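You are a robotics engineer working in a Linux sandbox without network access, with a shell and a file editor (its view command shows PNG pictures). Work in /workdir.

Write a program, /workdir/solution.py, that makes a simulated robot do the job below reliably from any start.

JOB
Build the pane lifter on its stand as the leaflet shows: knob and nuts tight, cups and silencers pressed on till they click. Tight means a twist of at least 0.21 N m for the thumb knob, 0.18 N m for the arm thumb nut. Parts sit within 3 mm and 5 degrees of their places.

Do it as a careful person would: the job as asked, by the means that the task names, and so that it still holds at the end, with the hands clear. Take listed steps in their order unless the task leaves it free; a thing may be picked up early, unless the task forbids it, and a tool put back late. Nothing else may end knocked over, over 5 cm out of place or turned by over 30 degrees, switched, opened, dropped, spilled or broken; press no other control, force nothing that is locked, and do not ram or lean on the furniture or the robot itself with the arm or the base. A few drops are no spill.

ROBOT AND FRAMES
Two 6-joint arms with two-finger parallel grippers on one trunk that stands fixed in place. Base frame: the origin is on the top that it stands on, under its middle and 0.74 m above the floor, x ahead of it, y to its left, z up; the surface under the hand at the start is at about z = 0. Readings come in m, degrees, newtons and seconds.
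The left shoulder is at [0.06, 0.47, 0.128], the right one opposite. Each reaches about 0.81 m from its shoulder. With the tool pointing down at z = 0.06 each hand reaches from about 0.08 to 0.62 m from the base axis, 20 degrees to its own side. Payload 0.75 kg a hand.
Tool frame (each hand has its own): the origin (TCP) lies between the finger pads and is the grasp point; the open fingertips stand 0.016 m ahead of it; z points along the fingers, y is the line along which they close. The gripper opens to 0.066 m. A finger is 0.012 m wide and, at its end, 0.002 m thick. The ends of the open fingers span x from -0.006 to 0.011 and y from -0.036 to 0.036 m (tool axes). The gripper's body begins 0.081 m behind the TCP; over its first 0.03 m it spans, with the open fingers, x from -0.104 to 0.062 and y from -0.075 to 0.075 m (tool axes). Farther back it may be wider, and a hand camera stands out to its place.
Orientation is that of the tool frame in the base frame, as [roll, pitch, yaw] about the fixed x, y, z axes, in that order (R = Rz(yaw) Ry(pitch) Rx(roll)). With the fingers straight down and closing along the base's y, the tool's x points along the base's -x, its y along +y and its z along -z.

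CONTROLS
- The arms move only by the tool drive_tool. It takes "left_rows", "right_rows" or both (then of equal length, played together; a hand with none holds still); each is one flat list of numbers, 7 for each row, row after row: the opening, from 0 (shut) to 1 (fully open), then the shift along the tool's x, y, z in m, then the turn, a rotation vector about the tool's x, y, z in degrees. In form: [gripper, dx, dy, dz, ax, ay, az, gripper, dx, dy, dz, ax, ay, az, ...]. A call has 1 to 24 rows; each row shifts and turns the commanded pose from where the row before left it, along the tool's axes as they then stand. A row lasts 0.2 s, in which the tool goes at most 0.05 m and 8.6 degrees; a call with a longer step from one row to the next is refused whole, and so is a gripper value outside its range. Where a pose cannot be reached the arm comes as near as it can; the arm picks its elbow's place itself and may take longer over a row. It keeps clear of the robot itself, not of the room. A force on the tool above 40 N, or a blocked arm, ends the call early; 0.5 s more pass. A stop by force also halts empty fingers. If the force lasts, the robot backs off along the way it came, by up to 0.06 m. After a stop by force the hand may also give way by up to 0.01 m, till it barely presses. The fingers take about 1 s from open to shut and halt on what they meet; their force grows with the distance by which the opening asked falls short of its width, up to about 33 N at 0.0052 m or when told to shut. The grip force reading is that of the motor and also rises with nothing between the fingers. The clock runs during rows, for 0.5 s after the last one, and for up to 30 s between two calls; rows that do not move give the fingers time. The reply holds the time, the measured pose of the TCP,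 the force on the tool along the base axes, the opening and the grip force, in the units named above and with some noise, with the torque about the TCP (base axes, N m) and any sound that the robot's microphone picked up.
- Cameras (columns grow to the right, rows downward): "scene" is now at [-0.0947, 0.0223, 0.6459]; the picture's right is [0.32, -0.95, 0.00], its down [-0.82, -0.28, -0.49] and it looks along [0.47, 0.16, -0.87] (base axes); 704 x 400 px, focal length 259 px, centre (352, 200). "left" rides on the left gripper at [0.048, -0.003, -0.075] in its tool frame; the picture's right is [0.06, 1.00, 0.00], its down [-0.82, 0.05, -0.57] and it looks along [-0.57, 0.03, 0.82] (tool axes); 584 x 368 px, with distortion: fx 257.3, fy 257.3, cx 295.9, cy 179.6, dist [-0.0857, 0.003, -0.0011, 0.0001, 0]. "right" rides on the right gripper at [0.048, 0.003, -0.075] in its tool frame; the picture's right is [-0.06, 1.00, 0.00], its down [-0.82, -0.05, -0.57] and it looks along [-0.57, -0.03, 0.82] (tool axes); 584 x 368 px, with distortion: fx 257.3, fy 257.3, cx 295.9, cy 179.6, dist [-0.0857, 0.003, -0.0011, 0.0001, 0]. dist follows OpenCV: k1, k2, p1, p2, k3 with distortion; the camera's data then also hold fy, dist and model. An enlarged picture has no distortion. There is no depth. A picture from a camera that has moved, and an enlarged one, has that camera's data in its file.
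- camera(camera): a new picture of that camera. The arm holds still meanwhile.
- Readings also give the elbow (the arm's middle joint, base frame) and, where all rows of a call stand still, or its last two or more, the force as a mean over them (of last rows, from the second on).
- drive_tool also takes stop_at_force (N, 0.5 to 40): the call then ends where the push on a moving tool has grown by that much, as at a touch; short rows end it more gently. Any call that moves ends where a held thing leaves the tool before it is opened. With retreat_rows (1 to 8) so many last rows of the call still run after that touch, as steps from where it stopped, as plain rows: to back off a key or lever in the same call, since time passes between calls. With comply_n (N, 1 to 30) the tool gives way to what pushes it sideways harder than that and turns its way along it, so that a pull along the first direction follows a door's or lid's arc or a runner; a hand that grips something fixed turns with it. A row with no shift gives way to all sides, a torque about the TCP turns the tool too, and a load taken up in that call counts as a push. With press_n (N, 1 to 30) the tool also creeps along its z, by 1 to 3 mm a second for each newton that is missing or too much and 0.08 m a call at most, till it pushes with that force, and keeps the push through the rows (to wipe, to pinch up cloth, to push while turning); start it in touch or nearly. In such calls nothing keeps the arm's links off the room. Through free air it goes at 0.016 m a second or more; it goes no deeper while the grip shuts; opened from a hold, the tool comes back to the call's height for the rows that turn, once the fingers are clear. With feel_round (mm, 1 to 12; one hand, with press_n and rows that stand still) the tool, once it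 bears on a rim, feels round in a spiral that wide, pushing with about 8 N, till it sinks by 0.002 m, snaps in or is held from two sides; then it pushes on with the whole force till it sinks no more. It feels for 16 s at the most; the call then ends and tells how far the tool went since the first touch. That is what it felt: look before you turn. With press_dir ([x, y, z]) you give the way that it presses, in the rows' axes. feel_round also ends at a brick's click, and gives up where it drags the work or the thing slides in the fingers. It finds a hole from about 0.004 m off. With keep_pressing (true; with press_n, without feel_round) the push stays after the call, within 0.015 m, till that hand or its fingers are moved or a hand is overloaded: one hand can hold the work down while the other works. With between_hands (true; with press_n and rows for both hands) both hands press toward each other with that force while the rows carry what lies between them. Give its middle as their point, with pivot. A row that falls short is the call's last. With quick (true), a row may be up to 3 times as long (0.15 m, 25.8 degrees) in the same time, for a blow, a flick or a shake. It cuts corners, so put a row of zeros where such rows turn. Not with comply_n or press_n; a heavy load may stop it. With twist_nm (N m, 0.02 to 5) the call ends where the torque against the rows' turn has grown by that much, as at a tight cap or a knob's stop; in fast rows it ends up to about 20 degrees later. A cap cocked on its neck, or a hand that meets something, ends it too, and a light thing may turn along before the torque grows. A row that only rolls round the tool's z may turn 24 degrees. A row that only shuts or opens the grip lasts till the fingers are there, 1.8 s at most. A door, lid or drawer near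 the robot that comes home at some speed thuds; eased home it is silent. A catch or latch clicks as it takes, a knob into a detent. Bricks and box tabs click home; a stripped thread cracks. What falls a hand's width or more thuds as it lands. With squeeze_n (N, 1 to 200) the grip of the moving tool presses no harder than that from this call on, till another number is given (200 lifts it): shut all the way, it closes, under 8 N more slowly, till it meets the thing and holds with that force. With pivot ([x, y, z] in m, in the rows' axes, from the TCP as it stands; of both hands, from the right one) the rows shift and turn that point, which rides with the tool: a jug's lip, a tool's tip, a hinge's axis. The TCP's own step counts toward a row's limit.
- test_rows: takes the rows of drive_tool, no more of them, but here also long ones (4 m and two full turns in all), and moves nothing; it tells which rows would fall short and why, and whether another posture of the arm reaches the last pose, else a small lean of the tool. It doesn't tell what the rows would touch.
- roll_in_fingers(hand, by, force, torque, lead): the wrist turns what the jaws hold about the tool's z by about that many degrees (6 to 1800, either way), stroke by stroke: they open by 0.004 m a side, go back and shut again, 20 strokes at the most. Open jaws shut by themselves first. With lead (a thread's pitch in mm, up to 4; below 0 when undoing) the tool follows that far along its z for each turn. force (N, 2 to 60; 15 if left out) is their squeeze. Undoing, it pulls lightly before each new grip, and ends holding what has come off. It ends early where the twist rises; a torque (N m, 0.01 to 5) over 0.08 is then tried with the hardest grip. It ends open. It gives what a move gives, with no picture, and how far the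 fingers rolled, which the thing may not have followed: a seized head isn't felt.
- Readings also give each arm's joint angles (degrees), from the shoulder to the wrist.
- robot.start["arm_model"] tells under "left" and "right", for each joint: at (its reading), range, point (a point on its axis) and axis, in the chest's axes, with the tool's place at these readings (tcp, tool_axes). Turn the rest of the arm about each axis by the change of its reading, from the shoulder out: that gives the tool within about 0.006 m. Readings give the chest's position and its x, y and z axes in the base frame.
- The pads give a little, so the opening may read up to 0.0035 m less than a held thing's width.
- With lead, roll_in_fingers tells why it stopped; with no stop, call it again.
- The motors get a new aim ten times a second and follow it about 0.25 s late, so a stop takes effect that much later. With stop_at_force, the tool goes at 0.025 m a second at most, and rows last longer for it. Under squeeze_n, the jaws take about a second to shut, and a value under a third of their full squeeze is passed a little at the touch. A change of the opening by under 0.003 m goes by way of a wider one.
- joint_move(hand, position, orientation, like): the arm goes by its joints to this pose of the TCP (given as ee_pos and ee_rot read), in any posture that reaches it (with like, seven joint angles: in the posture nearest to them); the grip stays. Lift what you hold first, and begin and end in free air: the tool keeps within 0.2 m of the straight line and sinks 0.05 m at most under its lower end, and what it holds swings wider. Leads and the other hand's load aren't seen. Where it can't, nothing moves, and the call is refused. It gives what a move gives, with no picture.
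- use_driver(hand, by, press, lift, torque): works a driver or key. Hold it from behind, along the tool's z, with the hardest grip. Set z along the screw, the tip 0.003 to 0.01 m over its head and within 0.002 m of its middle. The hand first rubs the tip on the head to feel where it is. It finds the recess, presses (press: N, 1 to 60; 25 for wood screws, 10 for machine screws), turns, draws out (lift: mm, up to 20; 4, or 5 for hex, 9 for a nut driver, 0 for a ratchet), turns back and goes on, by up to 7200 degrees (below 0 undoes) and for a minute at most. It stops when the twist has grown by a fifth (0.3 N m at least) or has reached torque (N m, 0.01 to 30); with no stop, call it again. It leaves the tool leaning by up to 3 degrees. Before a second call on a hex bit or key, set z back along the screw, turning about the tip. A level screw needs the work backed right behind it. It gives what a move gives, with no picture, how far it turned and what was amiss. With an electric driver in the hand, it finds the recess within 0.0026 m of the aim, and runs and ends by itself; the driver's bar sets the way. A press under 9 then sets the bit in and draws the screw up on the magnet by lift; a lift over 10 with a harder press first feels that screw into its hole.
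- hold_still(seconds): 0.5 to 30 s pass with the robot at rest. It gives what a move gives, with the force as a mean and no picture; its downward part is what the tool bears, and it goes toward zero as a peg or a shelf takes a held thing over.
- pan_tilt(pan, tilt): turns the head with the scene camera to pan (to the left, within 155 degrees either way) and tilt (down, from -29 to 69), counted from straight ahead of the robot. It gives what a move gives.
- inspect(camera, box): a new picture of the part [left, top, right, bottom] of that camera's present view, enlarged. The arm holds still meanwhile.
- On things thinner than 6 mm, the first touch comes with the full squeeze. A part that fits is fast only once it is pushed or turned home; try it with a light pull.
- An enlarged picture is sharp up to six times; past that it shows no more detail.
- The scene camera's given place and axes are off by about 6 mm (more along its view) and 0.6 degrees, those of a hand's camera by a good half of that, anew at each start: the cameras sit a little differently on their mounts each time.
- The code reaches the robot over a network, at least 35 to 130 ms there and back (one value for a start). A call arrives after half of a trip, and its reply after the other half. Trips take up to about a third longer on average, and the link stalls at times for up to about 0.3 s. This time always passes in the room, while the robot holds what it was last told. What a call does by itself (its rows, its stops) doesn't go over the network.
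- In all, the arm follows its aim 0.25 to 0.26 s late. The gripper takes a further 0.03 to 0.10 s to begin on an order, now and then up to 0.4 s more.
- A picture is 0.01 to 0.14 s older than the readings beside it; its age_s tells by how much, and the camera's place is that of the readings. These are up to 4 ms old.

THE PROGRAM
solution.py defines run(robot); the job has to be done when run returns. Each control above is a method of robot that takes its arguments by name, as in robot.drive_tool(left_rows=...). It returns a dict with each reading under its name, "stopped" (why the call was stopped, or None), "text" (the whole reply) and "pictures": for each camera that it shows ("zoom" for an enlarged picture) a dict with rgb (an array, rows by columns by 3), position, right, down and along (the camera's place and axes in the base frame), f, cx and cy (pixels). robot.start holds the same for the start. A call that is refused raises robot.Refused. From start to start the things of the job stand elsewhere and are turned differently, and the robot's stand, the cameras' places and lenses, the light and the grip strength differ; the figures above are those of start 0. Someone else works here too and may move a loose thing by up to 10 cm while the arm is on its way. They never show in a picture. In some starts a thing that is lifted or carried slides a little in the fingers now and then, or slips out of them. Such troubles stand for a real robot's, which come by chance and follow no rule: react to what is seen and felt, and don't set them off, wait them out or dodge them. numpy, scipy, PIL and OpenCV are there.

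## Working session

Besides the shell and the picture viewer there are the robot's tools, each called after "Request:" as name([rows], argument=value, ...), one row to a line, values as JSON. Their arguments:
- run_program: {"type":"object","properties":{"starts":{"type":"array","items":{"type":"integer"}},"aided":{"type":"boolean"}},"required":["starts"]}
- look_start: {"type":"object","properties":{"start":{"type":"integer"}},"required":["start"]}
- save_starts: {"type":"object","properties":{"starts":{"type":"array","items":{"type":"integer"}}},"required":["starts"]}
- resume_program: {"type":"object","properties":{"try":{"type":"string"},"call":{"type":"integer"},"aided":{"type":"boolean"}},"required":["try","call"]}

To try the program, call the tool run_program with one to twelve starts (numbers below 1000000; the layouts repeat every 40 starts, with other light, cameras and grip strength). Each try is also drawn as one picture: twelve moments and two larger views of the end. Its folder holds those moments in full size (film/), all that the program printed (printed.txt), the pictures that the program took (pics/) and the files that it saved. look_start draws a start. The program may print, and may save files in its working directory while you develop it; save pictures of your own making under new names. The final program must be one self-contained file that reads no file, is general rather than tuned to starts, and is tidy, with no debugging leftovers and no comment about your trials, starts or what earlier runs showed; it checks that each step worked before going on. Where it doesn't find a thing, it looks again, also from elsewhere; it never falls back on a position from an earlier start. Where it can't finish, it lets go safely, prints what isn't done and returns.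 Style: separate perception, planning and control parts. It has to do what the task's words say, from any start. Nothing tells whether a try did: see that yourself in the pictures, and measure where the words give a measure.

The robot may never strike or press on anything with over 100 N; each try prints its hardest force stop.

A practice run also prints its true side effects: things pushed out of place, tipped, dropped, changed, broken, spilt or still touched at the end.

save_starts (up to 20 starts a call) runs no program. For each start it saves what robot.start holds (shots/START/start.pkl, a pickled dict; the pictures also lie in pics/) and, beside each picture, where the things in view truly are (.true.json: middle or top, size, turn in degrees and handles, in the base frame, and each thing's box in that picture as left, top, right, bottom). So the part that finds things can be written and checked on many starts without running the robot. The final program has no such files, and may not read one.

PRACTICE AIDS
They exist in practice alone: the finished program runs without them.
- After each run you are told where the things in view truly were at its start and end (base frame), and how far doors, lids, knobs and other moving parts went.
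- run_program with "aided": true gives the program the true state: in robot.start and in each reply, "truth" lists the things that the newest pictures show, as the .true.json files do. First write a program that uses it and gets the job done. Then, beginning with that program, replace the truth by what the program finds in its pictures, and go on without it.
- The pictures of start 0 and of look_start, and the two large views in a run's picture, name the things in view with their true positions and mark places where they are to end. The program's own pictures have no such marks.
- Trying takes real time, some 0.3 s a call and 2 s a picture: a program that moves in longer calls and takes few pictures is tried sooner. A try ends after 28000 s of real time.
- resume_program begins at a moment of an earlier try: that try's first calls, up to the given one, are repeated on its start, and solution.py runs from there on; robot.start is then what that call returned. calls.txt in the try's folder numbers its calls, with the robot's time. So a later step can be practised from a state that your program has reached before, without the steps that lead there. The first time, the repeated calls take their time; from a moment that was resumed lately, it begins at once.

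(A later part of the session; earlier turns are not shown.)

```bash
cd /workdir; cat parts/e_plan.py
```

```text
# ======================================================================================
# Planning
# ======================================================================================

@dataclass(eq=False)
class Place:
    """Where a part belongs. Heights are counted up from its seat."""

    name: str
    kind: Kind
    base: "Place"                    # what bears the pegs or the port that it goes on
    local: np.ndarray
    entries: tuple = ()              # the heights at which it meets them
    thread: float = 0.0              # the height at which its thread begins
    twist: float = 0.0               # N m that make it tight
    clicks: bool = False
    body: Body = None                # the part that has been put there
    is_done: bool = False

    def seat(self):
        return self.base.pose() @ self.local

    def pose(self):
        return self.body.pose() if self.body else self.seat()

    def misfit(self, body):
        """How far a body lies beside the seat and above it, and by what angle it is turned from it."""
        pose = inverse(self.seat()) @ body.pose()
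        angle = max(tilt(pose), 0 if self.kind.is_round else abs(wrap(heading(pose), math.pi)))
        return np.hypot(*pose[:2, 3]), pose[2, 3], angle

    def is_filled(self):
        aside, height, angle = self.misfit(self.body)
        return aside < 2.5 * MM and abs(height) < 2.2 * MM and angle < 4.5 * DEGREE


def leaflet_order():
    """The stand, and the places in the order of the leaflet's steps."""
    def place(name, kind, base, x, z, *entries, **traits):
        local = flat(x * MM, 0, z * MM, 0 if kind.is_round else math.pi / 2)
        return Place(name, kind, base, local, tuple(entry * MM for entry in entries), **traits)

    sides = {"left": 1, "right": -1}
    stand = Place("stand", STAND, None, np.eye(4))
    beam = place("main beam", BEAM, stand, 0, 50, 45.5, 17)
    ejector = place("ejector", EJECTOR, stand, 0, 62, 33.5, 5)
    knob = place("thumb knob", KNOB, stand, 0, 84, 11.5, thread=8 * MM, twist=0.21)
    arms = [place(f"{side} cross arm", CROSS_ARM, beam, way * STUD, 12, 24, 4) for side, way in sides.items()]
    nuts = [place(f"{side} thumb nut", NUT, beam, way * STUD, 24, 11.4, thread=5.5 * MM, twist=0.18)
            for side, way in sides.items()]
    silencers = [place(f"{side} silencer", SILENCER, ejector, way * PORT, 12.8, 9.2, clicks=True)
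                 for side, way in sides.items()]
    posts = [(f"{end} {side}", arm, x) for side, arm in zip(sides, arms) for end, x in (("far", -POST), ("near", POST))]
    sleeves = [place(f"{name} sleeve", SLEEVE, arm, x, 15.7, 34.3) for name, arm, x in posts]
    cups = [place(f"{name} cup", CUP, arm, x, 40, 10, clicks=True) for name, arm, x in posts]
    return stand, [beam, ejector, knob, *arms, *nuts, *silencers, *sleeves, *cups]


def in_fingers(grip, pose):
    """A part's pose in the tool frame once the fingers have centred and squared it."""
    pose = pose @ grip.pose
    axes = about_y(math.atan2(pose[0, 2], pose[2, 2])) @ about_z(math.pi * (pose[1, 1] < 0))
    return frame(pose[:3, 3] * (1, 0, 1), axes) @ inverse(grip.pose)


def gripping(kind, grip, pose, yaw, lean):
    """The tool's pose at a part, with the fingertips clear of what the part lies on."""
    axes = downward(yaw, lean)
    tool = frame(apply(pose, grip.point) - axes @ (grip.pad, 0, FINGERTIP - grip.bite), axes)
    tips = apply(tool, [(-4 * MM, 0, FINGERTIP), (11 * MM, 0, FINGERTIP)])
    return shifted(tool, UP * max(apply(pose, kind.shape.corners)[:, 2].min() + 2.5 * MM - tips[:, 2].min(), 0))


def cheapest(candidates, price):
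    """Of candidates (least cost, choice), the (cost, choice) that is cheapest with its further price added."""
    best = (math.inf, None)
    for least, choice in sorted(candidates, key=lambda candidate: candidate[0]):
        if least >= best[0] - 0.03:
            break
        cost = least + price(choice)
        if cost < best[0]:
            best = (cost, choice)
    return best


class Space:
    """Points on everything that stands in the way."""

    FAR, LINK_RADIUS = 30 * MM, 40 * MM
    SHY = 26 * MM                    # the robot keeps the gripper's body so far from itself

    def __init__(self, world, without=None, planned=()):
        things = [(body.kind, body.pose()) for body in world.bodies if body is not without and body.state != "held"]
        things += [(place.kind, place.seat()) for place in planned if place.body is None]
        self.points = np.vstack([apply(pose, kind.skin) for kind, pose in things])
        self.high = self.points[self.points[:, 2] > 70 * MM]
        self.apart = self.points         # without what the part that is to be lifted already leans on
        if without:
            self.apart = self.points[without.kind.shape.gaps(apply(inverse(without.pose()), self.points)) > 7 * MM]
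        self.robot = np.vstack([apply(body.pose(), body.kind.skin) for body in world.things(state="robot")])

    def around(self, shape, pose):
        return shape.distance(apply(inverse(pose), self.points), self.FAR)

    def clearance(self, arm, joints, tool, opening, load=None):
        """The room around the hand and the forearm, and around a load given as (kind, pose in the tool frame)."""
        shoulder, _, elbow, wrist = arm.linkage.chain(joints)[1][:4]
        room = min(self.around(finger_shape(opening), tool), self.around(GRIPPER_BODY, tool),
                   apply(tool, GRIPPER_BODY.corners)[:, 2].min())
        room = min(room, GRIPPER_BODY.distance(apply(inverse(tool), self.robot), self.FAR + self.SHY) - self.SHY,
                   np.hypot(*(wrist - shoulder)[:2]) - 0.135)
        along = np.clip((self.high - wrist) @ (elbow - wrist) / arm.linkage.fore ** 2, 0, 0.8)
        gaps = np.linalg.norm(self.high - wrist - along[:, None] * (elbow - wrist), axis=1)
        room = min(room, gaps.min() - self.LINK_RADIUS)
        if load:
            shape, pose = load[0].shape, tool @ load[1]
            upper_arm = apply(inverse(pose), np.linspace(shoulder, elbow, 12))
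            room = min(room, shape.distance(apply(inverse(pose), self.apart), self.FAR),
                       shape.distance(upper_arm, 0.1) - self.LINK_RADIUS)
        return room


@dataclass
class Grasp:
    arm: Arm
    body: Body
    local: np.ndarray                # the tool's pose in the body's frame
    way: np.ndarray                  # the direction from which the hand comes


@dataclass
class Delivery:
    """Where a held part goes: into its place, spun about its axis, or else onto the table."""

    pose: np.ndarray
    place: Place = None
    spin: np.ndarray = None
    rest: str = "upright"
    spills: bool = False             # whether it has yet to fall into that rest
    offset: tuple = (0.0, 0.0)       # by so much it is aimed beside the place

    def goal(self, height):
        return shifted(self.place.seat() @ self.spin if self.place else self.pose, (*self.offset, height))


class Planner:
    """Chooses arms, grasps, places on the table and routes. Costs are in units of about one handover."""

    LEANS = np.radians([0, 15, -15, 30, -30, 45, -45])
    TURNS = np.radians(np.arange(0, 360, 15))
    HOVER = 45 * MM                  # the hand looks from so far above its goal
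    STROKE = 158 * DEGREE            # screwing turns the last joint from minus this to this
    RANKS = {"upright": 0, "lying": 4, "edge": 4.5, "inverted": 8}      # the cost of standing a part up from each rest

    def __init__(self, world, places):
        self.world, self.places = world, places
        self.takers = {}             # place: what mounting its part costs at best, and with which arm
        self.failures = {}           # body: the tool axes with which grasping it has failed

    def joints(self, arm, tool, reserve=0.0):
        """The joint angles for a pose, or None unless they keep clear of the arm's limits."""
        joints = arm.joints_for(tool)
        if not arm.linkage.allows(joints, (3 + 3 * reserve) * DEGREE) or joints[4] < (12 + 8 * reserve) * DEGREE:
            return None
        return joints if joints[2] - arm.linkage.crank > (21 + 3 * reserve) * DEGREE else None

    def eased(self, arm, tool, most=12, reserve=0.0):
        """The pose, leaned about the fingertips by as few degrees as bring it within reach; else None."""
        tip = apply(tool, UP * FINGERTIP)
        axis = unit(np.cross(tip - arm.linkage.shoulder, UP))
        way = 1 if arm.linkage.stretch(tool) > 0.95 else -1 if tool[2, 2] > -0.9 else 0
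        for lean in way * np.arange(0, most + 0.1, 0.5) if way else (0,):
            pose = turned(tool, turn(axis * lean * DEGREE), tip)
            if arm.linkage.stretch(pose) < 1.01 and self.joints(arm, pose, reserve) is not None:
                return pose
        return None

    def near(self, arm, tool):
        """The pose, eased where it has to be."""
        pose = self.eased(arm, tool)
        return tool if pose is None else pose

    def carrying(self, arm, pose):
        """The tool's pose that puts the held part at a pose."""
        tool = self.near(arm, pose @ inverse(arm.held.local))
        return shifted(tool, (pose - tool @ arm.held.local)[:3, 3])

    def strain(self, arm, tool, care=1.0):
        """What a pose costs by its lean and, as far as care is needed, by the arm's stretch and the camera's slant."""
        lean = math.acos(max(min(-tool[2, 2], 1), -1)) / DEGREE
        slant = math.acos(max(min(-tool[2, :3] @ arm.mount[:3, 2], 1), -1)) / DEGREE
        stretch = arm.linkage.stretch(tool)
        if lean > 56 or stretch > 1.03:
            return math.inf
        imprecision = 0.4 * (max(slant - 40, 0) / 25) ** 2 + (max(stretch - 0.93, 0) / 0.075) ** 2
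        return 0.3 * (lean / 30) ** 2 + care * imprecision

    def crowding(self, arm, space, tools, opening, load, reserve):
        """What it costs to pass through poses by how tight they are. The load counts from the second on."""
        room = math.inf
        for index, tool in enumerate(tools):
            if tool is None:
                return math.inf
            room = min(room, space.clearance(arm, arm.joints_for(tool), tool, opening, load if index else None))
            if room < (1 + reserve) * MM:
                return math.inf
        return 1.2 * max(1 - room / (12 * MM), 0) ** 2

    def column(self, arm, tool, rises, reserve, way=UP, give=0):
        """Poses above one another. The lowest may be eased by `give` degrees, the higher ones by more."""
        return (self.eased(arm, shifted(tool, way * rise), give + rise / (6 * MM), reserve) for rise in rises)

    # Taking a part ---------------------------------------------------------------------

    def grasps(self, body, slide):
        """All poses of the tool in which the fingers close level across the body, so far from its middle."""
        kind, pose = body.kind, body.pose() @ flat(slide, 0)
        if kind.is_round and abs(pose[2, 2]) > math.cos(25 * DEGREE):
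            yaws = [yaw for yaw in self.TURNS if abs(about_z(yaw)[:, 1] @ pose[:3, 2]) < 0.1]
        else:
            along = pose[:3, 2 if kind.is_round else 0]
            yaws = math.atan2(along[1], along[0]) + np.array([0, math.pi])
        return [gripping(kind, body.grip, pose, yaw, lean) for yaw in yaws for lean in self.LEANS]

    def take(self, body, onward, planned=(), reserve=1):
        """The cheapest (cost, Grasp) for a body, given what it costs to go on with it: onward(arm, body, held)."""
        space, candidates = Space(self.world, body, planned), []
        slides = [0] if reserve == 1 or body.kind.is_round else [0, -25 * MM, 25 * MM]
        for slide, tool in ((slide, tool) for slide in slides for tool in self.grasps(body, slide)):
            local = inverse(body.pose()) @ tool
            held = in_fingers(body.grip, inverse(local))
            repeats = sum(np.trace(axes.T @ tool[:3, :3]) > 2.75 for axes in self.failures.get(body, []))
            for arm in self.world.arms.values():
                cost = self.strain(arm, tool) + 0.7 * (repeats + (slide != 0))
                if cost < math.inf:
                    candidates.append((cost + onward(arm, body, held), Grasp(arm, body, local, UP)))
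                    if tool[2, 2] > -0.9:
                        slanted = unit(UP / 4 - tool[:3, 2])
                        candidates.append((candidates[-1][0] + 0.5, Grasp(arm, body, local, slanted)))

        return cheapest(candidates, lambda grasp: self.tightness(grasp, space, reserve))

    def tightness(self, grasp, space, reserve):
        """What a grasp costs by how little room the hand has on its way down and up."""
        kind, tool, held = grasp.body.kind, grasp.body.pose() @ grasp.local, inverse(grasp.local)
        if GRIPPER_BODY.distance(apply(held, kind.skin), Space.FAR) < 6 * MM:
            return math.inf
        tools = self.column(grasp.arm, tool, (0, 0.012, 0.028, self.HOVER, 0.07), reserve, grasp.way, 1 - reserve)
        is_on_pegs = grasp.body.pose()[2, 3] > 45 * MM
        load = None if is_on_pegs else (kind, held)
        return self.crowding(grasp.arm, space, tools, grasp.body.grip.opening, load, reserve)

    def way_out(self, grasp):
        """The direction in which to lift a part: as the hand came, and away from an arm's base that it would rub on."""
        skin = apply(grasp.body.pose(), grasp.body.kind.skin)
        outward = np.vstack([skin - base.pose()[:3, 3] for base in self.world.things(ARM_BASE)]) * (1, 1, 0)
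        nearest = min(outward, key=np.linalg.norm)
        return grasp.way + 0.35 * unit(nearest) if np.linalg.norm(nearest) < 0.122 else grasp.way

    def is_clear(self, grasp):
        return self.tightness(grasp, Space(self.world, grasp.body), reserve=0) < math.inf

    def fetch(self, place, bodies, aside=False):
        """The best Grasp of one of the bodies for a place, or to set one aside; None if there is none."""
        known = {}

        def onward(arm, body, held):
            key = (arm, body.rest, *np.round(12 * held[:3, 2]))
            if key not in known:
                known[key] = self.deliver(arm, place, body.grip, held, aside, reserve=1)[0]
            return known[key]

        def preference(cost, grasp):
            spans = [np.linalg.norm(grasp.body.middle() - arm.linkage.shoulder) for arm in self.world.arms.values()]
            return cost - 0.2 * max(spans) + 2 * max(1.25 - grasp.body.score, 0)

        for reserve in (1, 0.3):
            options = [option for option in (self.take(body, onward, reserve=reserve) for body in bodies) if option[1]]
            if options:
                return min(options, key=lambda option: preference(*option))[1]
        return None

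    def is_in_the_way(self, body):
        """Whether the parts mounted before it would leave the hand too little room to take a body."""
        last = max(index for index, place in enumerate(self.places) if place.kind is body.kind)
        gaps = [cKDTree(apply(place.seat(), place.kind.skin)).query(apply(body.pose(), body.kind.skin))[0].min()
                for place in self.places[:last] if place.body is None]
        if not 8 * MM < min(gaps, default=1) < 0.13:
            return min(gaps, default=1) <= 8 * MM
        later = self.take(body, lambda *_: 0, self.places[:last])[0]
        return later > 0.7 and later > self.take(body, lambda *_: 0)[0] + 0.3

    def neighbours(self, bodies):
        """The other loose parts that lie close to these, the closest first."""
        skins = cKDTree(np.vstack([apply(body.pose(), body.kind.skin) for body in bodies]))
        gaps = {other: skins.query(apply(other.pose(), other.kind.skin))[0].min()
                for other in self.world.things(state="loose") if other not in bodies}
        return sorted((other for other in gaps if gaps[other] < 70 * MM), key=gaps.get)

    # Bringing it somewhere -------------------------------------------------------------

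    def deliver(self, arm, place, grip, held, aside=False, reserve=0):
        """The cheapest (cost, Delivery) for a part that the arm holds so."""
        if aside:
            return self.setting_down(arm, place.kind, grip, held, None, reserve)
        direct = self.mounting(arm, place, held, reserve)
        if direct[0] < 1:
            return direct
        further, taker = self.taker(place)
        cost, delivery = self.setting_down(arm, place.kind, grip, held, taker, reserve)
        return (cost + further, delivery) if cost + further + 0.3 * (1 - reserve) < direct[0] else direct

    def mounting(self, arm, place, held, reserve):
        space, seat, candidates = Space(self.world), place.seat(), []
        if -held[2, 2] < math.cos((10 if place.twist else 38 if place.clicks else 56) * DEGREE):
            return math.inf, None
        out = seat[:3, 3] - arm.linkage.shoulder
        for angle in self.TURNS if place.kind.is_round else (0, math.pi):
            spin = flat(0, 0, 0, angle)
            tool = seat @ spin @ inverse(held)
            cost = self.strain(arm, shifted(tool, UP * place.entries[0]), care=2)
            if place.twist:          # the first stroke should be a whole one
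                roll = wrap(math.atan2(out[1], out[0]) + math.pi - heading(tool))
                cost += max(abs(roll + self.STROKE) - 10 * DEGREE, 0) / (60 * DEGREE)
            else:                    # the camera should see what bears the part
                cost += 0.08 * (1 - tool[:2, 0] @ unit(place.base.pose()[:2, 3] - seat[:2, 3]))
            candidates.append((cost, Delivery(seat @ spin, place, spin)))

        def price(delivery):
            rises = (0, place.entries[0] / 2, place.entries[0], place.entries[0] + 0.03)
            tools = list(self.column(arm, delivery.pose @ inverse(held), rises, reserve, give=5 - reserve))
            if any(tool is None for tool in tools):
                return math.inf
            bent = np.linalg.norm(difference(delivery.pose @ inverse(held), tools[2])[3:]) / DEGREE
            if bent > (6 if place.twist else 1.6) - reserve:
                return math.inf
            return 0.1 * bent + self.crowding(arm, space, tools, place.kind.grip().opening, None, reserve) / 3

        return cheapest(candidates, price)

    def peeking(self, arm, delivery, height):
        """The tool's pose above a place, drawn back till the camera sees past a round part to what it goes on."""
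        tool, body, space = self.carrying(arm, delivery.goal(height)), arm.held, Space(self.world)
        back = -15 * MM * unit(tool[:3, 0] * (1, 1, 0))
        for _ in range(4 * body.kind.is_round):
            to_part = inverse(tool @ body.local)
            eye, peg = (to_part @ tool @ arm.mount)[:3, 3], (to_part @ delivery.goal(delivery.place.entries[0]))[:3, 3]
            further = self.eased(arm, shifted(tool, back))
            if not body.kind.shape.hides(eye, peg[None], 6 * MM)[0] or further is None:
                break
            if space.clearance(arm, arm.joints_for(further), further, body.grip.opening) < 12 * MM:
                break
            tool = further
        return tool

    def screwing(self, arm, place, yaw, height=0.0):
        """The tool's pose at a part that is on its thread, or so high above it."""
        pose = shifted(place.seat(), UP * (place.thread / 3 + height))
        return self.near(arm, gripping(place.kind, place.kind.grip(), pose, yaw, 0))

    def taker(self, place):
        """What it costs at best to mount a part, and the arm that can do so."""
        if place not in self.takers:
            grip = place.kind.grip()
            tools = [gripping(place.kind, grip, np.eye(4), 0, lean) for lean in self.LEANS[:5]]
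            holds = [in_fingers(grip, inverse(tool)) for tool in tools]
            self.takers[place] = min(((min(self.mounting(arm, place, held, 1)[0] for held in holds), arm)
                                      for arm in self.world.arms.values()), key=lambda option: option[0])
        return self.takers[place]

    def free_spots(self, arm, kind, taker, space):
        """Spots on the table with their costs and distances from the arm's shoulder, the cheapest first."""
        spots = np.mgrid[0.08:0.52:0.02, -0.4:0.41:0.02].reshape(2, -1).T
        room = cKDTree(space.points[:, :2]).query(spots)[0] - kind.span / 2
        own, other = (np.linalg.norm(spots - one.linkage.shoulder[:2], axis=1) for one in (arm, taker or arm))
        costs = np.maximum(1 - room / 0.06, 0) ** 2 + 0.3 * own + 10 * np.maximum(other - 0.52, 0)
        costs += 10 * np.maximum(0.28 - np.minimum(own, other), 0)
        return [(spots[index], costs[index], own[index]) for index in np.argsort(costs)
                if room[index] > 0.02 and other[index] < 0.66]

    def setting_down(self, arm, kind, grip, held, taker, reserve):
        """The cheapest way onto the table, as upright as can be: for an arm that takes it again, or else aside."""
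        space = Space(self.world, planned=() if taker else self.places)
        spots, candidates = self.free_spots(arm, kind, taker, space), []
        ways = [(*way, False) for way in kind.rests.items()] + ([(*grip.spill, True)] if grip.spill else [])
        ways += [(rest, pose @ flat(0, 0, 0, math.pi), spills) for rest, pose, spills in ways[1:]]
        for rest, resting, spills in ways:
            tool = resting @ inverse(held)
            if tool[2, 2] > -math.cos(56 * DEGREE) or (abs(tool[2, 1]) > 0.2 and not spills):
                continue
            reach = 0.57 + arm.linkage.hand * np.hypot(*tool[:2, 2])
            for spot, cost, _ in [entry for entry in spots if entry[2] < reach][:30]:
                for yaw in self.TURNS[::2]:
                    pose = flat(*spot, 0, yaw) @ resting
                    strain = self.strain(arm, pose @ inverse(held), care=0.2)
                    candidates.append((1 + self.RANKS[rest] + cost + strain, Delivery(pose, rest=rest, spills=spills)))

        def price(delivery):
            tools = self.column(arm, delivery.pose @ inverse(held), (0, 0, 0.02, self.HOVER), reserve)
            cost = self.crowding(arm, space, tools, grip.opening, (kind, held), reserve)
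            if cost < math.inf and not reserve and kind.is_round and delivery.rest in ("lying", "edge"):
                cost += min(1.5, self.righting(taker or arm, kind, delivery.pose, space),
                            self.righting(arm, kind, delivery.pose, space) + 0.7)
            return cost

        return cheapest(candidates, price)

    def righting(self, arm, kind, pose, space):
        """What it costs to take a round part that lies so from its top end, as the hand must to stand it up."""
        yaw, grip = math.atan2(pose[1, 2], pose[0, 2]), kind.grip()
        tools = [gripping(kind, grip, pose, yaw + spin, lean * DEGREE) for spin, lean in ((0, -45), (math.pi, 45))]
        columns = [self.column(arm, tool, (0, 0.07), 1.5) for tool in tools]
        return min(self.crowding(arm, space, column, grip.opening, None, 1) for column in columns)

    # Moving through free air -----------------------------------------------------------

    def at_radius(self, arm, tool, least, most):
        """The pose shifted toward or away from the arm's shoulder till it lies within these distances of it."""
        out = (tool[:3, 3] - arm.linkage.shoulder) * (1, 1, 0)
        return shifted(tool, unit(out) * np.clip(np.linalg.norm(out), least, most) - out)

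    def within_reach(self, arm, tool):
        """The joint angles for a pose, or for the nearest that the arm reaches on the way to an easy one."""
        nearer = self.at_radius(arm, tool, 0.36, 0.36)
        upright = frame(nearer[:3, 3], turn(np.cross(tool[:3, 2], -UP)) @ tool[:3, :3])
        for easy in (nearer, upright):
            step = difference(tool, easy)
            for share in np.linspace(0, 1, int(np.linalg.norm(step * (1, 1, 1, 0.2, 0.2, 0.2)) / 0.005) + 1):
                pose = self.eased(arm, tool @ nudge(step * share))
                if pose is not None:
                    return arm.joints_for(pose)
        return None

    def line(self, arm, start, end):
        """Joint angles along the straight line between two poses."""
        step = difference(start, end)
        count = math.ceil(max(np.linalg.norm(step[:3]) / 0.02, np.linalg.norm(step[3:]) / (7 * DEGREE), 1e-6))
        return [self.within_reach(arm, start @ nudge(step * (index + 1) / count)) for index in range(count)]

    def route(self, arm, goal):
        """The legs of the lowest clear route to a pose: up, across and down. None if there is none."""
        space, start = Space(self.world), arm.tool()
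        load = arm.held and (arm.held.kind, arm.held.local)
        lowest = max(start[2, 3], goal[2, 3]) if np.linalg.norm(start[:3, 3] - goal[:3, 3]) < 0.15 else 0.08
        heights = [lowest] + [height for height in (0.12, 0.16, 0.19, 0.22, 0.26, 0.31) if height > lowest]
        best, opening = (3 * MM, None), round(arm.width, 3)
        at_start = space.clearance(arm, arm.readings, start, opening, load)
        for height in heights:
            for radii in ((0, 1), (0.3, 0.46), (0.34, 0.36)):
                tops = [shifted(pose, UP * max(height - pose[2, 3], 0)) for pose in (start, goal)]
                across = self.crossing(arm, tops, radii, height)
                if across is None:
                    continue
                room = math.inf
                for index, joints in list(enumerate(across))[::-1]:
                    here = space.clearance(arm, joints, arm.tool(joints), opening, load)
                    if index > 2 or here < at_start - 3 * MM:        # a tight spot may be left
                        room = min(room, here)
                    if room <= best[0]:
                        break
                legs = [self.line(arm, start, tops[0]), across, self.line(arm, tops[1], goal)]
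                if room > best[0] and all(joints is not None for leg in legs for joints in leg):
                    best = (room, [leg for leg in legs if len(leg) > 1 or leg is legs[2]])
                if best[0] > 18 * MM:
                    return best[1]
        return best[1]

    def crossing(self, arm, ends, radii, height):
        """Joint angles from one pose to the other, by the joints, no lower than a height and between two radii."""
        stations = [ends[0], *(self.at_radius(arm, end, *radii) for end in ends), ends[1]]
        stations = [self.within_reach(arm, station) for station in stations]
        if any(station is None for station in stations):
            return None
        path = stations[:1]
        for start, end in zip(stations, stations[1:]):
            change = difference(arm.tool(start), arm.tool(end))
            count = math.ceil(max(np.linalg.norm(change[:3]) / 0.033, np.abs(end - start).max() / (7 * DEGREE)))
            for share in (np.arange(count) + 1) / max(count, 1):
                tool = arm.tool(start + share * (end - start))
                path.append(self.within_reach(arm, shifted(tool, UP * max(height - tool[2, 3], 0))))
        return None if any(joints is None for joints in path) else path

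    def parking(self, arm):
        return frame(arm.linkage.shoulder * (1, 1, 0) + (0.26, 0, 0.3), downward(0))

    def viewpoint(self, arm, point, roll, distance=0.23):
        """A pose with a clear view of a point, the hand rolled by an angle from its usual stance, or None."""
        out = point - arm.linkage.shoulder
        space = Space(self.world)
        for lean in np.radians([0, 20] if np.hypot(*out[:2]) < 0.45 else [20, 0]):
            axes = downward(math.atan2(out[1], out[0]), lean) @ about_z(roll)
            ahead = arm.mount[:3, 3] + (-distance / 3, 0, distance)
            joints = self.within_reach(arm, frame(point - axes @ ahead, axes))
            if joints is not None and space.clearance(arm, joints, arm.tool(joints), FULL_OPENING) > 25 * MM:
                return arm.tool(joints)
        return None
```

```bash
cd /workdir; cat parts/f_control.py parts/g_job.py
```

```text
# ======================================================================================
# Control
# ======================================================================================

class Setback(Exception):
    """A step did not go as planned and has to be tried anew."""


class Link:
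    """The way to the robot. Every reply brings what is known of the arms up to date."""

    def __init__(self, robot, world):
        self.robot, self.world = robot, world
        self.has_clicked = False     # whether a part was heard to snap on, and has not popped off since

    def call(self, control, **arguments):
        try:
            reply = getattr(self.robot, control)(**arguments)
        except self.robot.Refused as refusal:
            raise Setback(f"{control} was refused: {refusal}") from refusal
        for sound in re.findall("snap|click|pop", str(reply.get("heard"))):
            self.has_clicked = sound != "pop"
        return reply

    def move(self, control, **arguments):
        reply = self.call(control, **arguments)
        for arm in self.world.arms.values():
            arm.take(reply)
        return reply

    def picture(self, camera, box=None):
        if box is None:
            return View(self.call("camera", camera=camera)["pictures"][camera])
        return View(self.call("inspect", camera=camera, box=[int(edge) for edge in box])["pictures"]["zoom"])


class Hand:
    """Moves one arm. Its joints sag and stick, so each is aimed past its goal by what it will stay behind."""

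    SAG = np.radians([0, -0.162, -0.137, 0, -0.3, 0])              # per N m of weight
    PLAY = np.radians([0.15, 0.15, 0.22, 0.1, 0.13, 0.17])
    PLAY_PER_LOAD = np.radians([0, 0.095, 0.055, 0, 0.05, 0])
    ROLL_STIFFNESS = 0.15 / DEGREE                                 # N m per radian that the roll joint stays behind
    STRIDE, SWING, SPIN = 40 * MM, 8 * DEGREE, 23 * DEGREE         # the most that one row shifts, turns and rolls

    def __init__(self, link, arm):
        self.link, self.arm, self.linkage = link, arm, arm.linkage
        self.aim = arm.readings.copy()
        self.aim_is_known = False
        self.opening = min(arm.width, FULL_OPENING)

    def lead(self, joints, ways):
        """The aim that brings the joints there, each coming the given way (from -1 to 1; 0 leaves it at ease)."""
        carried = self.arm.held.kind.weight if self.arm.held else 0
        load = self.linkage.weight(joints) + self.linkage.pushing(joints, carried)
        return joints + self.SAG * load + ways * (self.PLAY + self.PLAY_PER_LOAD * np.abs(load))

    def checked(self, reply):
        if reply["stopped"]:
            self.aim, self.aim_is_known = self.arm.readings.copy(), False
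            raise Setback(f"the {self.arm.side} arm was stopped: {reply['stopped']}")

    def set_aim(self, aim):
        pose = self.linkage.forward(aim)
        reply = self.link.move("joint_move", hand=self.arm.side, position=pose[:3, 3].tolist(),
                               orientation=Rotation.from_matrix(pose[:3, :3]).as_euler("xyz", degrees=True).tolist(),
                               like=self.linkage.to_readings(aim))
        self.aim, self.aim_is_known = aim, True
        self.checked(reply)

    def relax(self, push=0.0):
        """Aims at where the arm stands, so that it presses on nothing, or else down with so many newtons."""
        self.set_aim(self.lead(self.arm.readings, 0) - self.SAG * self.linkage.pushing(self.arm.readings, push))

    def drive(self, steps, **options):
        rows = [[self.opening / FULL_OPENING, *step[:3], *np.degrees(step[3:])] for step in steps]
        for first in range(0, len(rows), 24):
            numbers = np.ravel(rows[first:first + 24]).tolist()
            self.checked(self.link.move("drive_tool", **{self.arm.side + "_rows": numbers}, **options))

    def set_opening(self, opening):
        self.opening = min(opening, FULL_OPENING)
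        self.drive([np.zeros(6)])

    def follow(self, route):
        """Goes along a route of joint angles, a list of legs, and halts briefly between the legs."""
        if not self.aim_is_known:
            self.relax()
        steps, joints, pose = [], self.arm.readings, self.linkage.forward(self.aim)
        aim, ways = self.aim, np.zeros(6)
        for leg in route:
            for goal in leg:
                ways = np.clip(ways + (goal - joints) / (0.3 * DEGREE), -1, 1)
                joints, aim = goal, self.lead(goal, ways)
                end = self.linkage.forward(aim)
                step = difference(pose, end)
                count = math.ceil(max(np.linalg.norm(step[:3]) / self.STRIDE, np.linalg.norm(step[3:]) / self.SWING))
                for left in range(count, 0, -1):
                    steps.append(difference(pose, end) / left)
                    pose = pose @ nudge(steps[-1])
            steps.append(np.zeros(6))
        self.drive(steps[:-1])
        self.aim = aim
        if np.abs(self.arm.readings - joints).max() > 5 * DEGREE:
            self.aim, self.aim_is_known = self.arm.readings.copy(), False
            raise Setback(f"the {self.arm.side} arm fell short of its route")

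    def step(self, tool, push=0.0):
        """One short move toward a pose of the fingers, pushing down with so many newtons. Returns what is left."""
        goal = self.arm.joints_for(tool)
        if not self.linkage.allows(goal):
            raise Setback(f"the {self.arm.side} arm cannot reach its goal")
        change, at_ease = goal - self.arm.readings, self.lead(goal, 0)
        resting = np.clip((self.aim + change - at_ease) / (self.lead(goal, 1) - at_ease), -0.6, 0.6)
        aim = self.lead(goal, np.where(np.abs(change) > 0.03 * DEGREE, np.sign(change), resting))
        self.set_aim(aim - self.SAG * self.linkage.pushing(goal, push))
        return tool[:3, 3] - self.arm.tool()[:3, 3]

    def reach(self, tool, aside=0.5 * MM, height=1.2 * MM, tries=4):
        """Brings the fingers to a pose nearby."""
        for _ in range(tries):
            left = self.step(tool)
            if np.hypot(*left[:2]) < aside and abs(left[2]) < height:
                break

    def rub(self, radius):
        """Swings the hand about the wrist, so that the fingertips go round a spiral and come back to its middle."""
        wrist = frame(-UP * self.linkage.hand)
        poses = [np.eye(4)]
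        for index, size in enumerate(np.r_[np.linspace(0.3, 1, 21), 0.6, 0.3, 0]):
            swing = size * radius / self.linkage.hand * about_z(index * 50 * DEGREE)[:, 0]
            poses.append(wrist @ frame(axes=turn(swing + UP * size * math.sin(index / 1.7) * DEGREE)) @ inverse(wrist))
        self.drive([difference(start, end) for start, end in zip(poses, poses[1:])])

    def roll(self, angle, twist=None):
        """Turns the last joint alone to an angle. Returns False where a twist (N m) ended that early."""
        if not self.aim_is_known:
            self.relax()
        change = angle - self.aim[5]
        count = max(math.ceil(abs(change) / self.SPIN), 1)
        try:
            self.drive([np.r_[np.zeros(5), change / count]] * count, **({"twist_nm": twist} if twist else {}))
        except Setback as setback:
            if twist and "torque" in str(setback):
                return False
            raise
        self.aim = np.r_[self.aim[:5], angle]
        return True

    def twist(self):
        """The torque with which the last joint turns what the fingers hold."""
        return (self.aim[5] - self.arm.readings[5] - self.PLAY[5]) * self.ROLL_STIFFNESS
# ======================================================================================
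# The job
# ======================================================================================

class Unfinished(Exception):
    """The job cannot be brought to its end."""


class Scout:
    """Moves the arms through free air and takes the pictures that the world model needs."""

    TABLE = np.array([(0, 0.45, 0), (0, -0.45, 0), (0.3, 0.68, 0), (0.3, -0.68, 0), (0.72, 0.6, 0), (0.72, -0.6, 0)])

    def __init__(self, robot, world, planner):
        self.world, self.planner, self.link = world, planner, Link(robot, world)
        self.hands = {arm: Hand(self.link, arm) for arm in world.arms.values()}
        self.parked = set()

    def travel(self, arm, goal):
        route = self.planner.route(arm, goal)
        if route is None:
            raise Setback(f"the {arm.side} arm has no clear route")
        self.parked.discard(arm)
        self.hands[arm].follow(route)

    def park(self, but=None):
        for arm in self.hands:
            if arm is not but and arm not in self.parked:
                self.travel(arm, self.planner.parking(arm))
                self.parked.add(arm)

    def go(self, arm, goal):
        """Takes one arm to a pose, with the other out of its way."""
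        self.park(but=arm)
        self.travel(arm, goal)

    def look(self, arm, around=False):
        """Takes a picture with the hand's camera and returns the known things in it; `around` also seeks new ones."""
        view = self.link.picture(arm.side)
        found = self.world.observe(view, arm)
        if around:
            self.world.discover(view, arm)
        return found

    def visit(self, arm, point, roll=0.0, distance=0.23):
        """Looks at a point from above, if the arm can get there."""
        goal = self.planner.viewpoint(arm, point, roll * DEGREE, distance)
        if goal is None:
            return {}
        try:
            self.hands[arm].opening = FULL_OPENING
            self.go(arm, goal)
        except Setback as setback:
            print(f"No view from there: {setback}")
            return {}
        return self.look(arm, around=True)

    def nearest_arm(self, point):
        return min(self.hands, key=lambda arm: np.linalg.norm(point - arm.linkage.shoulder))

    def scan(self, pan=0, tilt=58):
        """Looks over the table with the scene camera, at the whole and then at enlarged tiles."""
        self.park()
        self.link.move("pan_tilt", pan=pan, tilt=tilt)
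        whole = self.link.picture("scene")
        self.world.observe(whole)
        for kinds in ([LEAFLET], [STAND], [BEAM, EJECTOR, CROSS_ARM]):
            self.world.discover(whole, kinds=kinds)
        corners = whole.project(apply(inverse(whole.given_pose), self.TABLE))
        size, low, high = whole.size / 3, np.maximum(corners.min(0), 0), np.minimum(corners.max(0), whole.size)
        columns, rows = np.ceil((high - low - size) / (size - 0.13 * whole.focal)).astype(int) + 1
        for top in np.linspace(low[1], high[1] - size[1], rows):
            for left in np.linspace(low[0], high[0] - size[0], columns):
                tile = self.link.picture("scene", (left, top, left + size[0], top + size[1]))
                self.world.observe(tile)
                self.world.discover(tile)

    def calibrate(self, stand):
        """Learns each arm's errors from views of the stand and the table in several postures."""
        for arm in sorted(self.hands, key=lambda arm: arm.linkage.shoulder[1]):
            side = np.sign(arm.linkage.shoulder[1])
            for roll in (0, 90 * side, -90 * side):
                self.visit(arm, stand.middle(), roll)
            self.visit(arm, np.array([0.2, 0.24 * side, 0]), -150 * side)
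            self.visit(arm, np.array([0.4, 0.36 * side, 0]))
        self.world.settle()

    def search(self, is_found):
        """Looks in ever more ways until the test holds."""
        stands = [stand.pose() for stand in self.world.things(STAND)]
        points = [apply(pose, (x, y, 0)) for pose in stands for x in (0.09, -0.09) for y in (0.09, -0.09)]
        points += [np.array([x, y, 0]) for y in (-0.5, -0.25, 0, 0.25, 0.5) for x in (0.15, 0.35, 0.55)]
        looks = [partial(self.scan, 0, 58), partial(self.scan, 30, 50), partial(self.scan, -30, 50)]
        looks += [partial(self.visit, self.nearest_arm(point), point, roll) for roll in (0, 160) for point in points]
        for look in looks:
            if is_found():
                return True
            try:
                look()
            except Setback as setback:
                print(f"A look was given up: {setback}")
        return is_found()


class Job:
    """Fills the places in the leaflet's order, and tries each step anew after a setback."""

    ACTIONS = 30                     # the most picks, deliveries and repairs for one place
    OFFSETS = np.array([(0, 0), (0, 0), (9, 0), (-4.5, 8), (-4.5, -8), (-14, 0), (7, 12), (7, -12)]) * 0.1 * MM
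    GRIPPED = ((0.8, 0.3, 0.8), (0.8, 1, 0.4))                          # how far things may move, in mm and degrees
    NUDGED = (np.array([0.3, 0.3, 0.1]), np.array([0.15, 0.15, 0.3]))
    SEATED = (np.array([1, 1, 1.2]), np.array([1, 1, 1.5]))

    def __init__(self, robot):
        self.world = World(robot.start)
        self.stand, self.places = leaflet_order()
        self.planner = Planner(self.world, self.places)
        self.scout = Scout(robot, self.world, self.planner)
        self.hands, self.link = self.scout.hands, self.scout.link
        self.deliveries = 0          # how often the held part has been brought somewhere in vain
        self.cleared = set()         # the parts that have been checked for lying in the lifter's way

    def work(self):
        if not self.scout.search(lambda: self.world.things(STAND)):
            raise Unfinished("the stand was not found")
        self.stand.body = self.world.things(STAND)[0]
        self.scout.calibrate(self.stand.body)
        self.scout.search(self.world.is_complete)
        for place in self.places:
            self.fill(place)

    def finish(self):
        """Sets down whatever is held, takes the hands away and tells what is not done."""
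        for arm in self.hands:
            for _ in range(3):
                if arm.held:
                    self.attempt(self.bring, arm, True)
        for _ in range(3):
            self.attempt(self.scout.park)
        missing = [place.name for place in self.places if not place.is_done]
        print("Not done: " + ", ".join(missing) if missing else "The pane lifter is built.")

    def first_place(self, kind):
        return min((place for place in self.places if place.kind is kind), key=lambda place: place.is_done)

    def holder(self):
        return next((arm for arm in self.hands if arm.held), None)

    def clear_site(self):
        """Sets aside the parts that the growing lifter would cover, also those that have fallen there meanwhile."""
        for _ in range(12):
            fresh = [body for body in self.world.things(state="loose") if body not in self.cleared]
            body = next(filter(self.planner.is_in_the_way, fresh), None)
            self.cleared.update(fresh[:fresh.index(body) + 1] if body else fresh)
            if body is None:
                return
            self.set_aside(body)

    def set_aside(self, body):
        """Moves a loose part to a free spot. False if it could not be taken."""
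< truncated lines 313-355 >
...urther}")

    def back_off(self, arm):
        """Notes what a hand has lost, opens it if it is empty and lifts it clear."""
        hand = self.hands[arm]
        hand.relax()
        if arm.held and not self.still_holds(arm):
            self.world.forget(arm.held)
        if arm.held is None and hand.opening == 0:
            hand.set_opening(arm.width + FINGER_GAP)
        if arm.tool()[2, 3] < 0.16:
            self.rise(arm, max(0.11 - arm.tool()[2, 3], 0.045))
        self.scout.look(arm, around=True)

    def mend(self, place):
        """Looks anew at a part that was left unfinished at its place; screws it on, accepts it or takes it off."""
        body, arm = place.body, self.planner.taker(place)[1]
        for spread, roll in ((1, 0), (2, 90), (4, -90)):
            self.world.move(body, place.base.body, place.local, "mounted", spread ** 2 * scatter(*self.SEATED))
            self.world.estimate.loosen(body, scatter(UP * place.thread / MM, 0))
            if body in self.scout.visit(arm, body.middle(), roll, 0.17):
                break
        else:
            place.body = None
            self.world.forget(body)
            raise Setback(f"the {place.name} is not at its place")
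        aside, height, _ = place.misfit(body)
        if place.twist and aside < 3 * MM and height < place.thread + 2 * MM:
            self.resume_screwing(arm, place)
        elif self.link.has_clicked if place.clicks else place.is_filled():
            place.is_done = True
        else:
            place.body = None
            self.world.move(body, None, body.pose(), "loose", scatter(1, 1))
            self.fetch(place, [body])

    # Small moves -----------------------------------------------------------------------

    def rise(self, arm, height, way=UP):
        line = self.planner.line(arm, arm.tool(), shifted(arm.tool(), way * height))
        if any(joints is None for joints in line):
            raise Setback(f"the {arm.side} arm cannot rise")
        self.hands[arm].follow([line])

    def aim(self, arm, delivery, height):
        return self.planner.carrying(arm, delivery.goal(height))

    def lower(self, arm, delivery, start, end, gently):
        """Lowers the held part from one height to another or till it rests, in short steps down to `gently`."""
        hand, goal, lag = self.hands[arm], start, 0.0
        while goal > end and lag < 2.5 * MM and not self.link.has_clicked:
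            goal = max(goal - (2 * MM if goal > gently or goal < end + 5 * MM else 4 * MM), end)
            lag = -hand.step(self.aim(arm, delivery, goal))[2]
            if lag > 2.5 * MM and goal > end and not self.link.has_clicked:
                lag = -hand.step(self.aim(arm, delivery, goal), push=3)[2]

    def let_go(self, arm, opening, push=0.0):
        self.hands[arm].relax(push)
        self.hands[arm].set_opening(opening)

    def still_holds(self, arm):
        return arm.width > arm.held.grip.width * 0.6

    def check_load(self, arm):
        """Measures how the held part lies in the fingers, where it may have slid. False if it cannot be made out."""
        body = arm.held
        if not self.still_holds(arm):
            raise Setback(f"the {body.kind.name} has slipped out of the fingers")
        self.world.let_slide(body, 1)
        view = self.link.picture(arm.side)
        self.world.refind(view, arm)
        return body in self.world.observe(view, arm)

    # Taking a part ---------------------------------------------------------------------

    def fetch(self, place, bodies, aside=False):
        grasp = self.planner.fetch(place, bodies, aside)
        if grasp is None:
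            for body in bodies:
                self.scout.visit(self.scout.nearest_arm(body.middle()), body.middle(), 0, 0.18)
            if not aside:
                any(self.set_aside(other) for other in self.planner.neighbours(bodies))
            raise Setback(f"there is no way to take a {place.kind.name}")
        self.pick(grasp)

    def pick(self, grasp):
        arm, body, hand = grasp.arm, grasp.body, self.hands[grasp.arm]
        kind, grip = body.kind, body.grip

        def tool_at(height):
            return self.planner.near(arm, shifted(body.pose() @ grasp.local, grasp.way * height))

        self.planner.failures.setdefault(body, []).append(tool_at(0)[:3, :3])
        hand.opening = grip.opening
        self.scout.go(arm, tool_at(self.planner.HOVER))
        self.sight(arm, body)
        if not self.planner.is_clear(grasp):
            raise Setback(f"the way to the {kind.name} is not clear")
        for height in (28 * MM, 15 * MM, 5 * MM):
            hand.step(tool_at(height))
        self.sight(arm, body)
        hand.reach(tool_at(0), 0.7 * MM)
        hand.relax()
        hand.set_opening(0)
        if abs(arm.width - grip.width) > 2.5 * MM + 0.06 * grip.width:
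            self.world.unsettle(body)
            raise Setback(f"the fingers closed to {arm.width / MM:.0f} mm, which is no {kind.name}")
        held = in_fingers(grip, inverse(arm.tool()) @ body.pose())
        self.world.move(body, arm.fingers, held, "held", grip.scatter(*self.GRIPPED))
        self.deliveries = 0
        self.rise(arm, self.planner.HOVER, self.planner.way_out(grasp))
        del self.planner.failures[body]

    def sight(self, arm, body):
        """Makes sure by a close look that a loose part is where and what it was taken for."""
        found = self.scout.look(arm, around=True)
        if body in self.world.bodies and body not in found:
            self.world.unsettle(body)
            found = self.scout.look(arm)
        is_sunk = apply(body.pose(), body.kind.shape.corners)[:, 2].min() < -2.5 * MM
        if is_sunk or body not in found or body not in self.world.bodies:
            if body in self.world.bodies:
                self.world.forget(body)
                self.scout.look(arm, around=True)
            raise Setback(f"the {body.kind.name} is not as it was seen")

    # Bringing it somewhere -------------------------------------------------------------

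    def bring(self, arm, aside):
        self.deliveries += 1
        self.link.has_clicked = False
        delivery = self.planner.deliver(arm, self.first_place(arm.held.kind), arm.held.grip, arm.held.local, aside)[1]
        if delivery is None:
            raise Setback(f"there is nowhere to bring the {arm.held.kind.name}")
        if delivery.place:
            self.mount(arm, delivery)
        else:
            self.put_down(arm, delivery)

    def put_down(self, arm, delivery):
        body = arm.held
        self.scout.go(arm, self.aim(arm, delivery, self.planner.HOVER))
        self.check_load(arm)
        self.scout.look(arm, around=True)
        if Space(self.world).around(body.kind.shape, delivery.pose) < 8 * MM:
            raise Setback("the chosen spot on the table is taken")
        self.hands[arm].step(self.aim(arm, delivery, 20 * MM))
        self.hands[arm].reach(self.aim(arm, delivery, 7 * MM), 1 * MM, tries=2)
        self.lower(arm, delivery, 7 * MM, -6 * MM, -6 * MM)
        self.let_go(arm, arm.width + 6 * MM if delivery.spills else body.grip.opening)
        if delivery.spills:
            self.world.forget(body)
            self.rise(arm, self.planner.HOVER, -arm.tool()[:3, 2])
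            self.scout.visit(arm, delivery.pose[:3, 3], 0, 0.2)
            return
        body.rest, body.detail = delivery.rest, 0.0
        pose = shifted(delivery.pose, (body.pose() - delivery.pose)[:3, 3] * (1, 1, 0))
        spread = table_scatter(body.kind.rests[body.rest], (3, 3, 0.3), (0.4, 0.4, 4))
        self.world.move(body, None, pose, "loose", spread)
        self.rise(arm, self.planner.HOVER)
        self.sight(arm, body)

    def mount(self, arm, delivery):
        place, body = delivery.place, arm.held
        for other in self.world.things(state="mounted"):
            self.world.estimate.loosen(other, scatter(*self.NUDGED))
        self.scout.go(arm, self.planner.peeking(arm, delivery, place.entries[0] + 30 * MM))
        if not self.check_load(arm):
            raise Setback(f"the {body.kind.name} cannot be made out in the fingers")
        try:
            self.insert(arm, delivery)
        except Setback:
            self.hands[arm].relax()
            if not self.still_holds(arm):
                self.seat(place, body)
            raise
        self.seat(place, body)
        if place.twist and -arm.tool()[2, 2] > math.cos(6 * DEGREE):
            self.screw(arm, place)
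        else:
            self.let_go(arm, place.kind.grip().opening, push=4 * place.clicks)
            if place.twist:
                raise Setback(f"the {place.name} has to be gripped anew to be turned")
        self.confirm(arm, place)

    def seat(self, place, body):
        place.body, body.rest = body, "upright"
        self.world.move(body, place.base.body, place.local, "mounted", scatter(*self.SEATED))

    def confirm(self, arm, place):
        """Lifts the open hand off a part and sees whether that sits in its place."""
        self.rise(arm, self.planner.HOVER)
        is_seen = place.body in self.scout.look(arm)
        place.is_done = self.link.has_clicked if place.clicks else is_seen and place.is_filled()
        if not place.is_done:
            raise Setback(f"the {place.name} does not seem to sit right")

    # Putting it on ---------------------------------------------------------------------

    def insert(self, arm, delivery):
        """Brings the held part down to its seat or its thread, and presses it home if it is one that clicks."""
        place = delivery.place
        for height in (28 * MM, 14 * MM):
            self.hands[arm].step(self.aim(arm, delivery, place.entries[0] + height))
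        ends = [entry + 3 * MM for entry in place.entries[1:]] + [place.thread - 2 * MM]
        for entry, end in zip(place.entries, ends):
            depth = 4 * MM if place.clicks else 8 * MM if place.kind is SLEEVE else entry
            enough = max(end + 4 * MM, entry - depth)
            self.enter(arm, delivery, entry, end, enough)
        if not self.link.has_clicked:
            self.check_load(arm)
            aside, height, angle = place.misfit(arm.held)
            if aside > 4 * MM or height > enough + 1 * MM or angle > 10 * DEGREE:
                raise Setback(f"the {place.name} has not gone on straight")
        if place.clicks:
            self.press(arm, delivery)

    def enter(self, arm, delivery, entry, end, enough):
        """Lowers the held part past a height at which it may catch, and tries a little to the side where it does."""
        hand, place = self.hands[arm], delivery.place
        is_free = entry == place.entries[0]
        for delivery.offset in self.OFFSETS:
            hand.reach(self.aim(arm, delivery, entry + 4 * MM), 0.8 * MM, tries=3 if is_free else 1)
            self.world.let_slide(arm.held, 0.33)
            self.scout.look(arm)
            hand.reach(self.aim(arm, delivery, entry + 2.5 * MM), 0.4 * MM, tries=4 if is_free else 1)
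            self.lower(arm, delivery, entry + 2.5 * MM, end, entry - 4 * MM)
            if place.misfit(arm.held)[1] > enough and not self.link.has_clicked:
                self.feel(arm, delivery, entry, end)
            if place.misfit(arm.held)[1] < enough or self.link.has_clicked:
                return
            hand.relax()
        raise Setback(f"the {place.name} keeps catching")

    def feel(self, arm, delivery, entry, end):
        """Rubs a part that has caught in growing circles, and follows it down where it drops in."""
        place = delivery.place
        caught = place.misfit(arm.held)[1]
        if caught > entry + 3 * MM:
            raise Setback(f"something is in the way of the {place.name}")
        for radius in (1.8 * MM, 3 * MM):
            self.hands[arm].rub(radius)
            height = place.misfit(arm.held)[1]
            if height < caught - 1.3 * MM:
                delivery.offset = (arm.held.pose() - place.seat())[:2, 3]
                self.lower(arm, delivery, height, end, entry - 4 * MM)
                return

    def press(self, arm, delivery):
        """Presses ever harder, with some rubbing in between, till the part clicks."""
        for pushes in ((6, 12, 18), (12, 24)):
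            for push in pushes:
                if not self.link.has_clicked:
                    self.hands[arm].step(self.aim(arm, delivery, -1 * MM), push=push)
            if not self.link.has_clicked:
                self.hands[arm].rub(1.5 * MM)
        if not self.link.has_clicked:
            raise Setback(f"the {delivery.place.name} does not click")

    def screw(self, arm, place):
        """Turns the gripped part on stroke by stroke until it is tight, and lets go of it."""
        hand, stroke = self.hands[arm], self.planner.STROKE
        for _ in range(14):
            is_tight = not hand.roll(stroke, twist=0.1) and self.tighten(hand, place)
            self.let_go(arm, place.kind.grip().opening)
            if is_tight:
                return
            hand.roll(-stroke)
            self.regrip(arm, place)
        raise Setback(f"the {place.name} does not get tight")

    def regrip(self, arm, place):
        hand, goal = self.hands[arm], self.planner.screwing(arm, place, heading(arm.tool()) + math.pi)
        error = goal[:3, 3] - arm.tool()[:3, 3]
        if np.hypot(*error[:2]) > 1.5 * MM or abs(error[2]) > 2.5 * MM:
            hand.reach(goal, 1 * MM, 1.8 * MM)
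            hand.relax()
        hand.set_opening(0)
        if abs(arm.width - place.kind.grip().width) > 4 * MM:
            raise Setback(f"the fingers have missed the {place.name}")

    def tighten(self, hand, place):
        """Turns on in small steps. True once the twist is well over what is asked, or the fingers slip above it."""
        twists, width = [0.0], hand.arm.width
        while len(twists) < 26 and hand.aim[5] < self.planner.STROKE + 8 * DEGREE and hand.arm.width > width - 2.5 * MM:
            hand.roll(hand.aim[5] + 3 * DEGREE)
            twists.append(hand.twist() - place.twist)
            if np.mean(twists[-2:]) > 0.11 or sum(twist > 0.05 for twist in twists) > 8:
                return True
        return False

    def resume_screwing(self, arm, place):
        hand, out = self.hands[arm], place.seat()[:3, 3] - arm.linkage.shoulder
        tool_at = partial(self.planner.screwing, arm, place, math.atan2(out[1], out[0]))
        hand.opening = place.kind.grip().opening
        self.scout.go(arm, tool_at(self.planner.HOVER))
        self.scout.look(arm)
        for height in (28 * MM, 15 * MM, 5 * MM):
            hand.step(tool_at(height))
        self.regrip(arm, place)
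        hand.step(arm.tool(), push=4)
        self.seat(place, place.body)
        self.screw(arm, place)
        self.confirm(arm, place)


def run(robot):
    job = Job(robot)
    try:
        job.work()
    except (Unfinished, Setback) as reason:
        print(f"Stopping: {reason}")
    job.finish()
```

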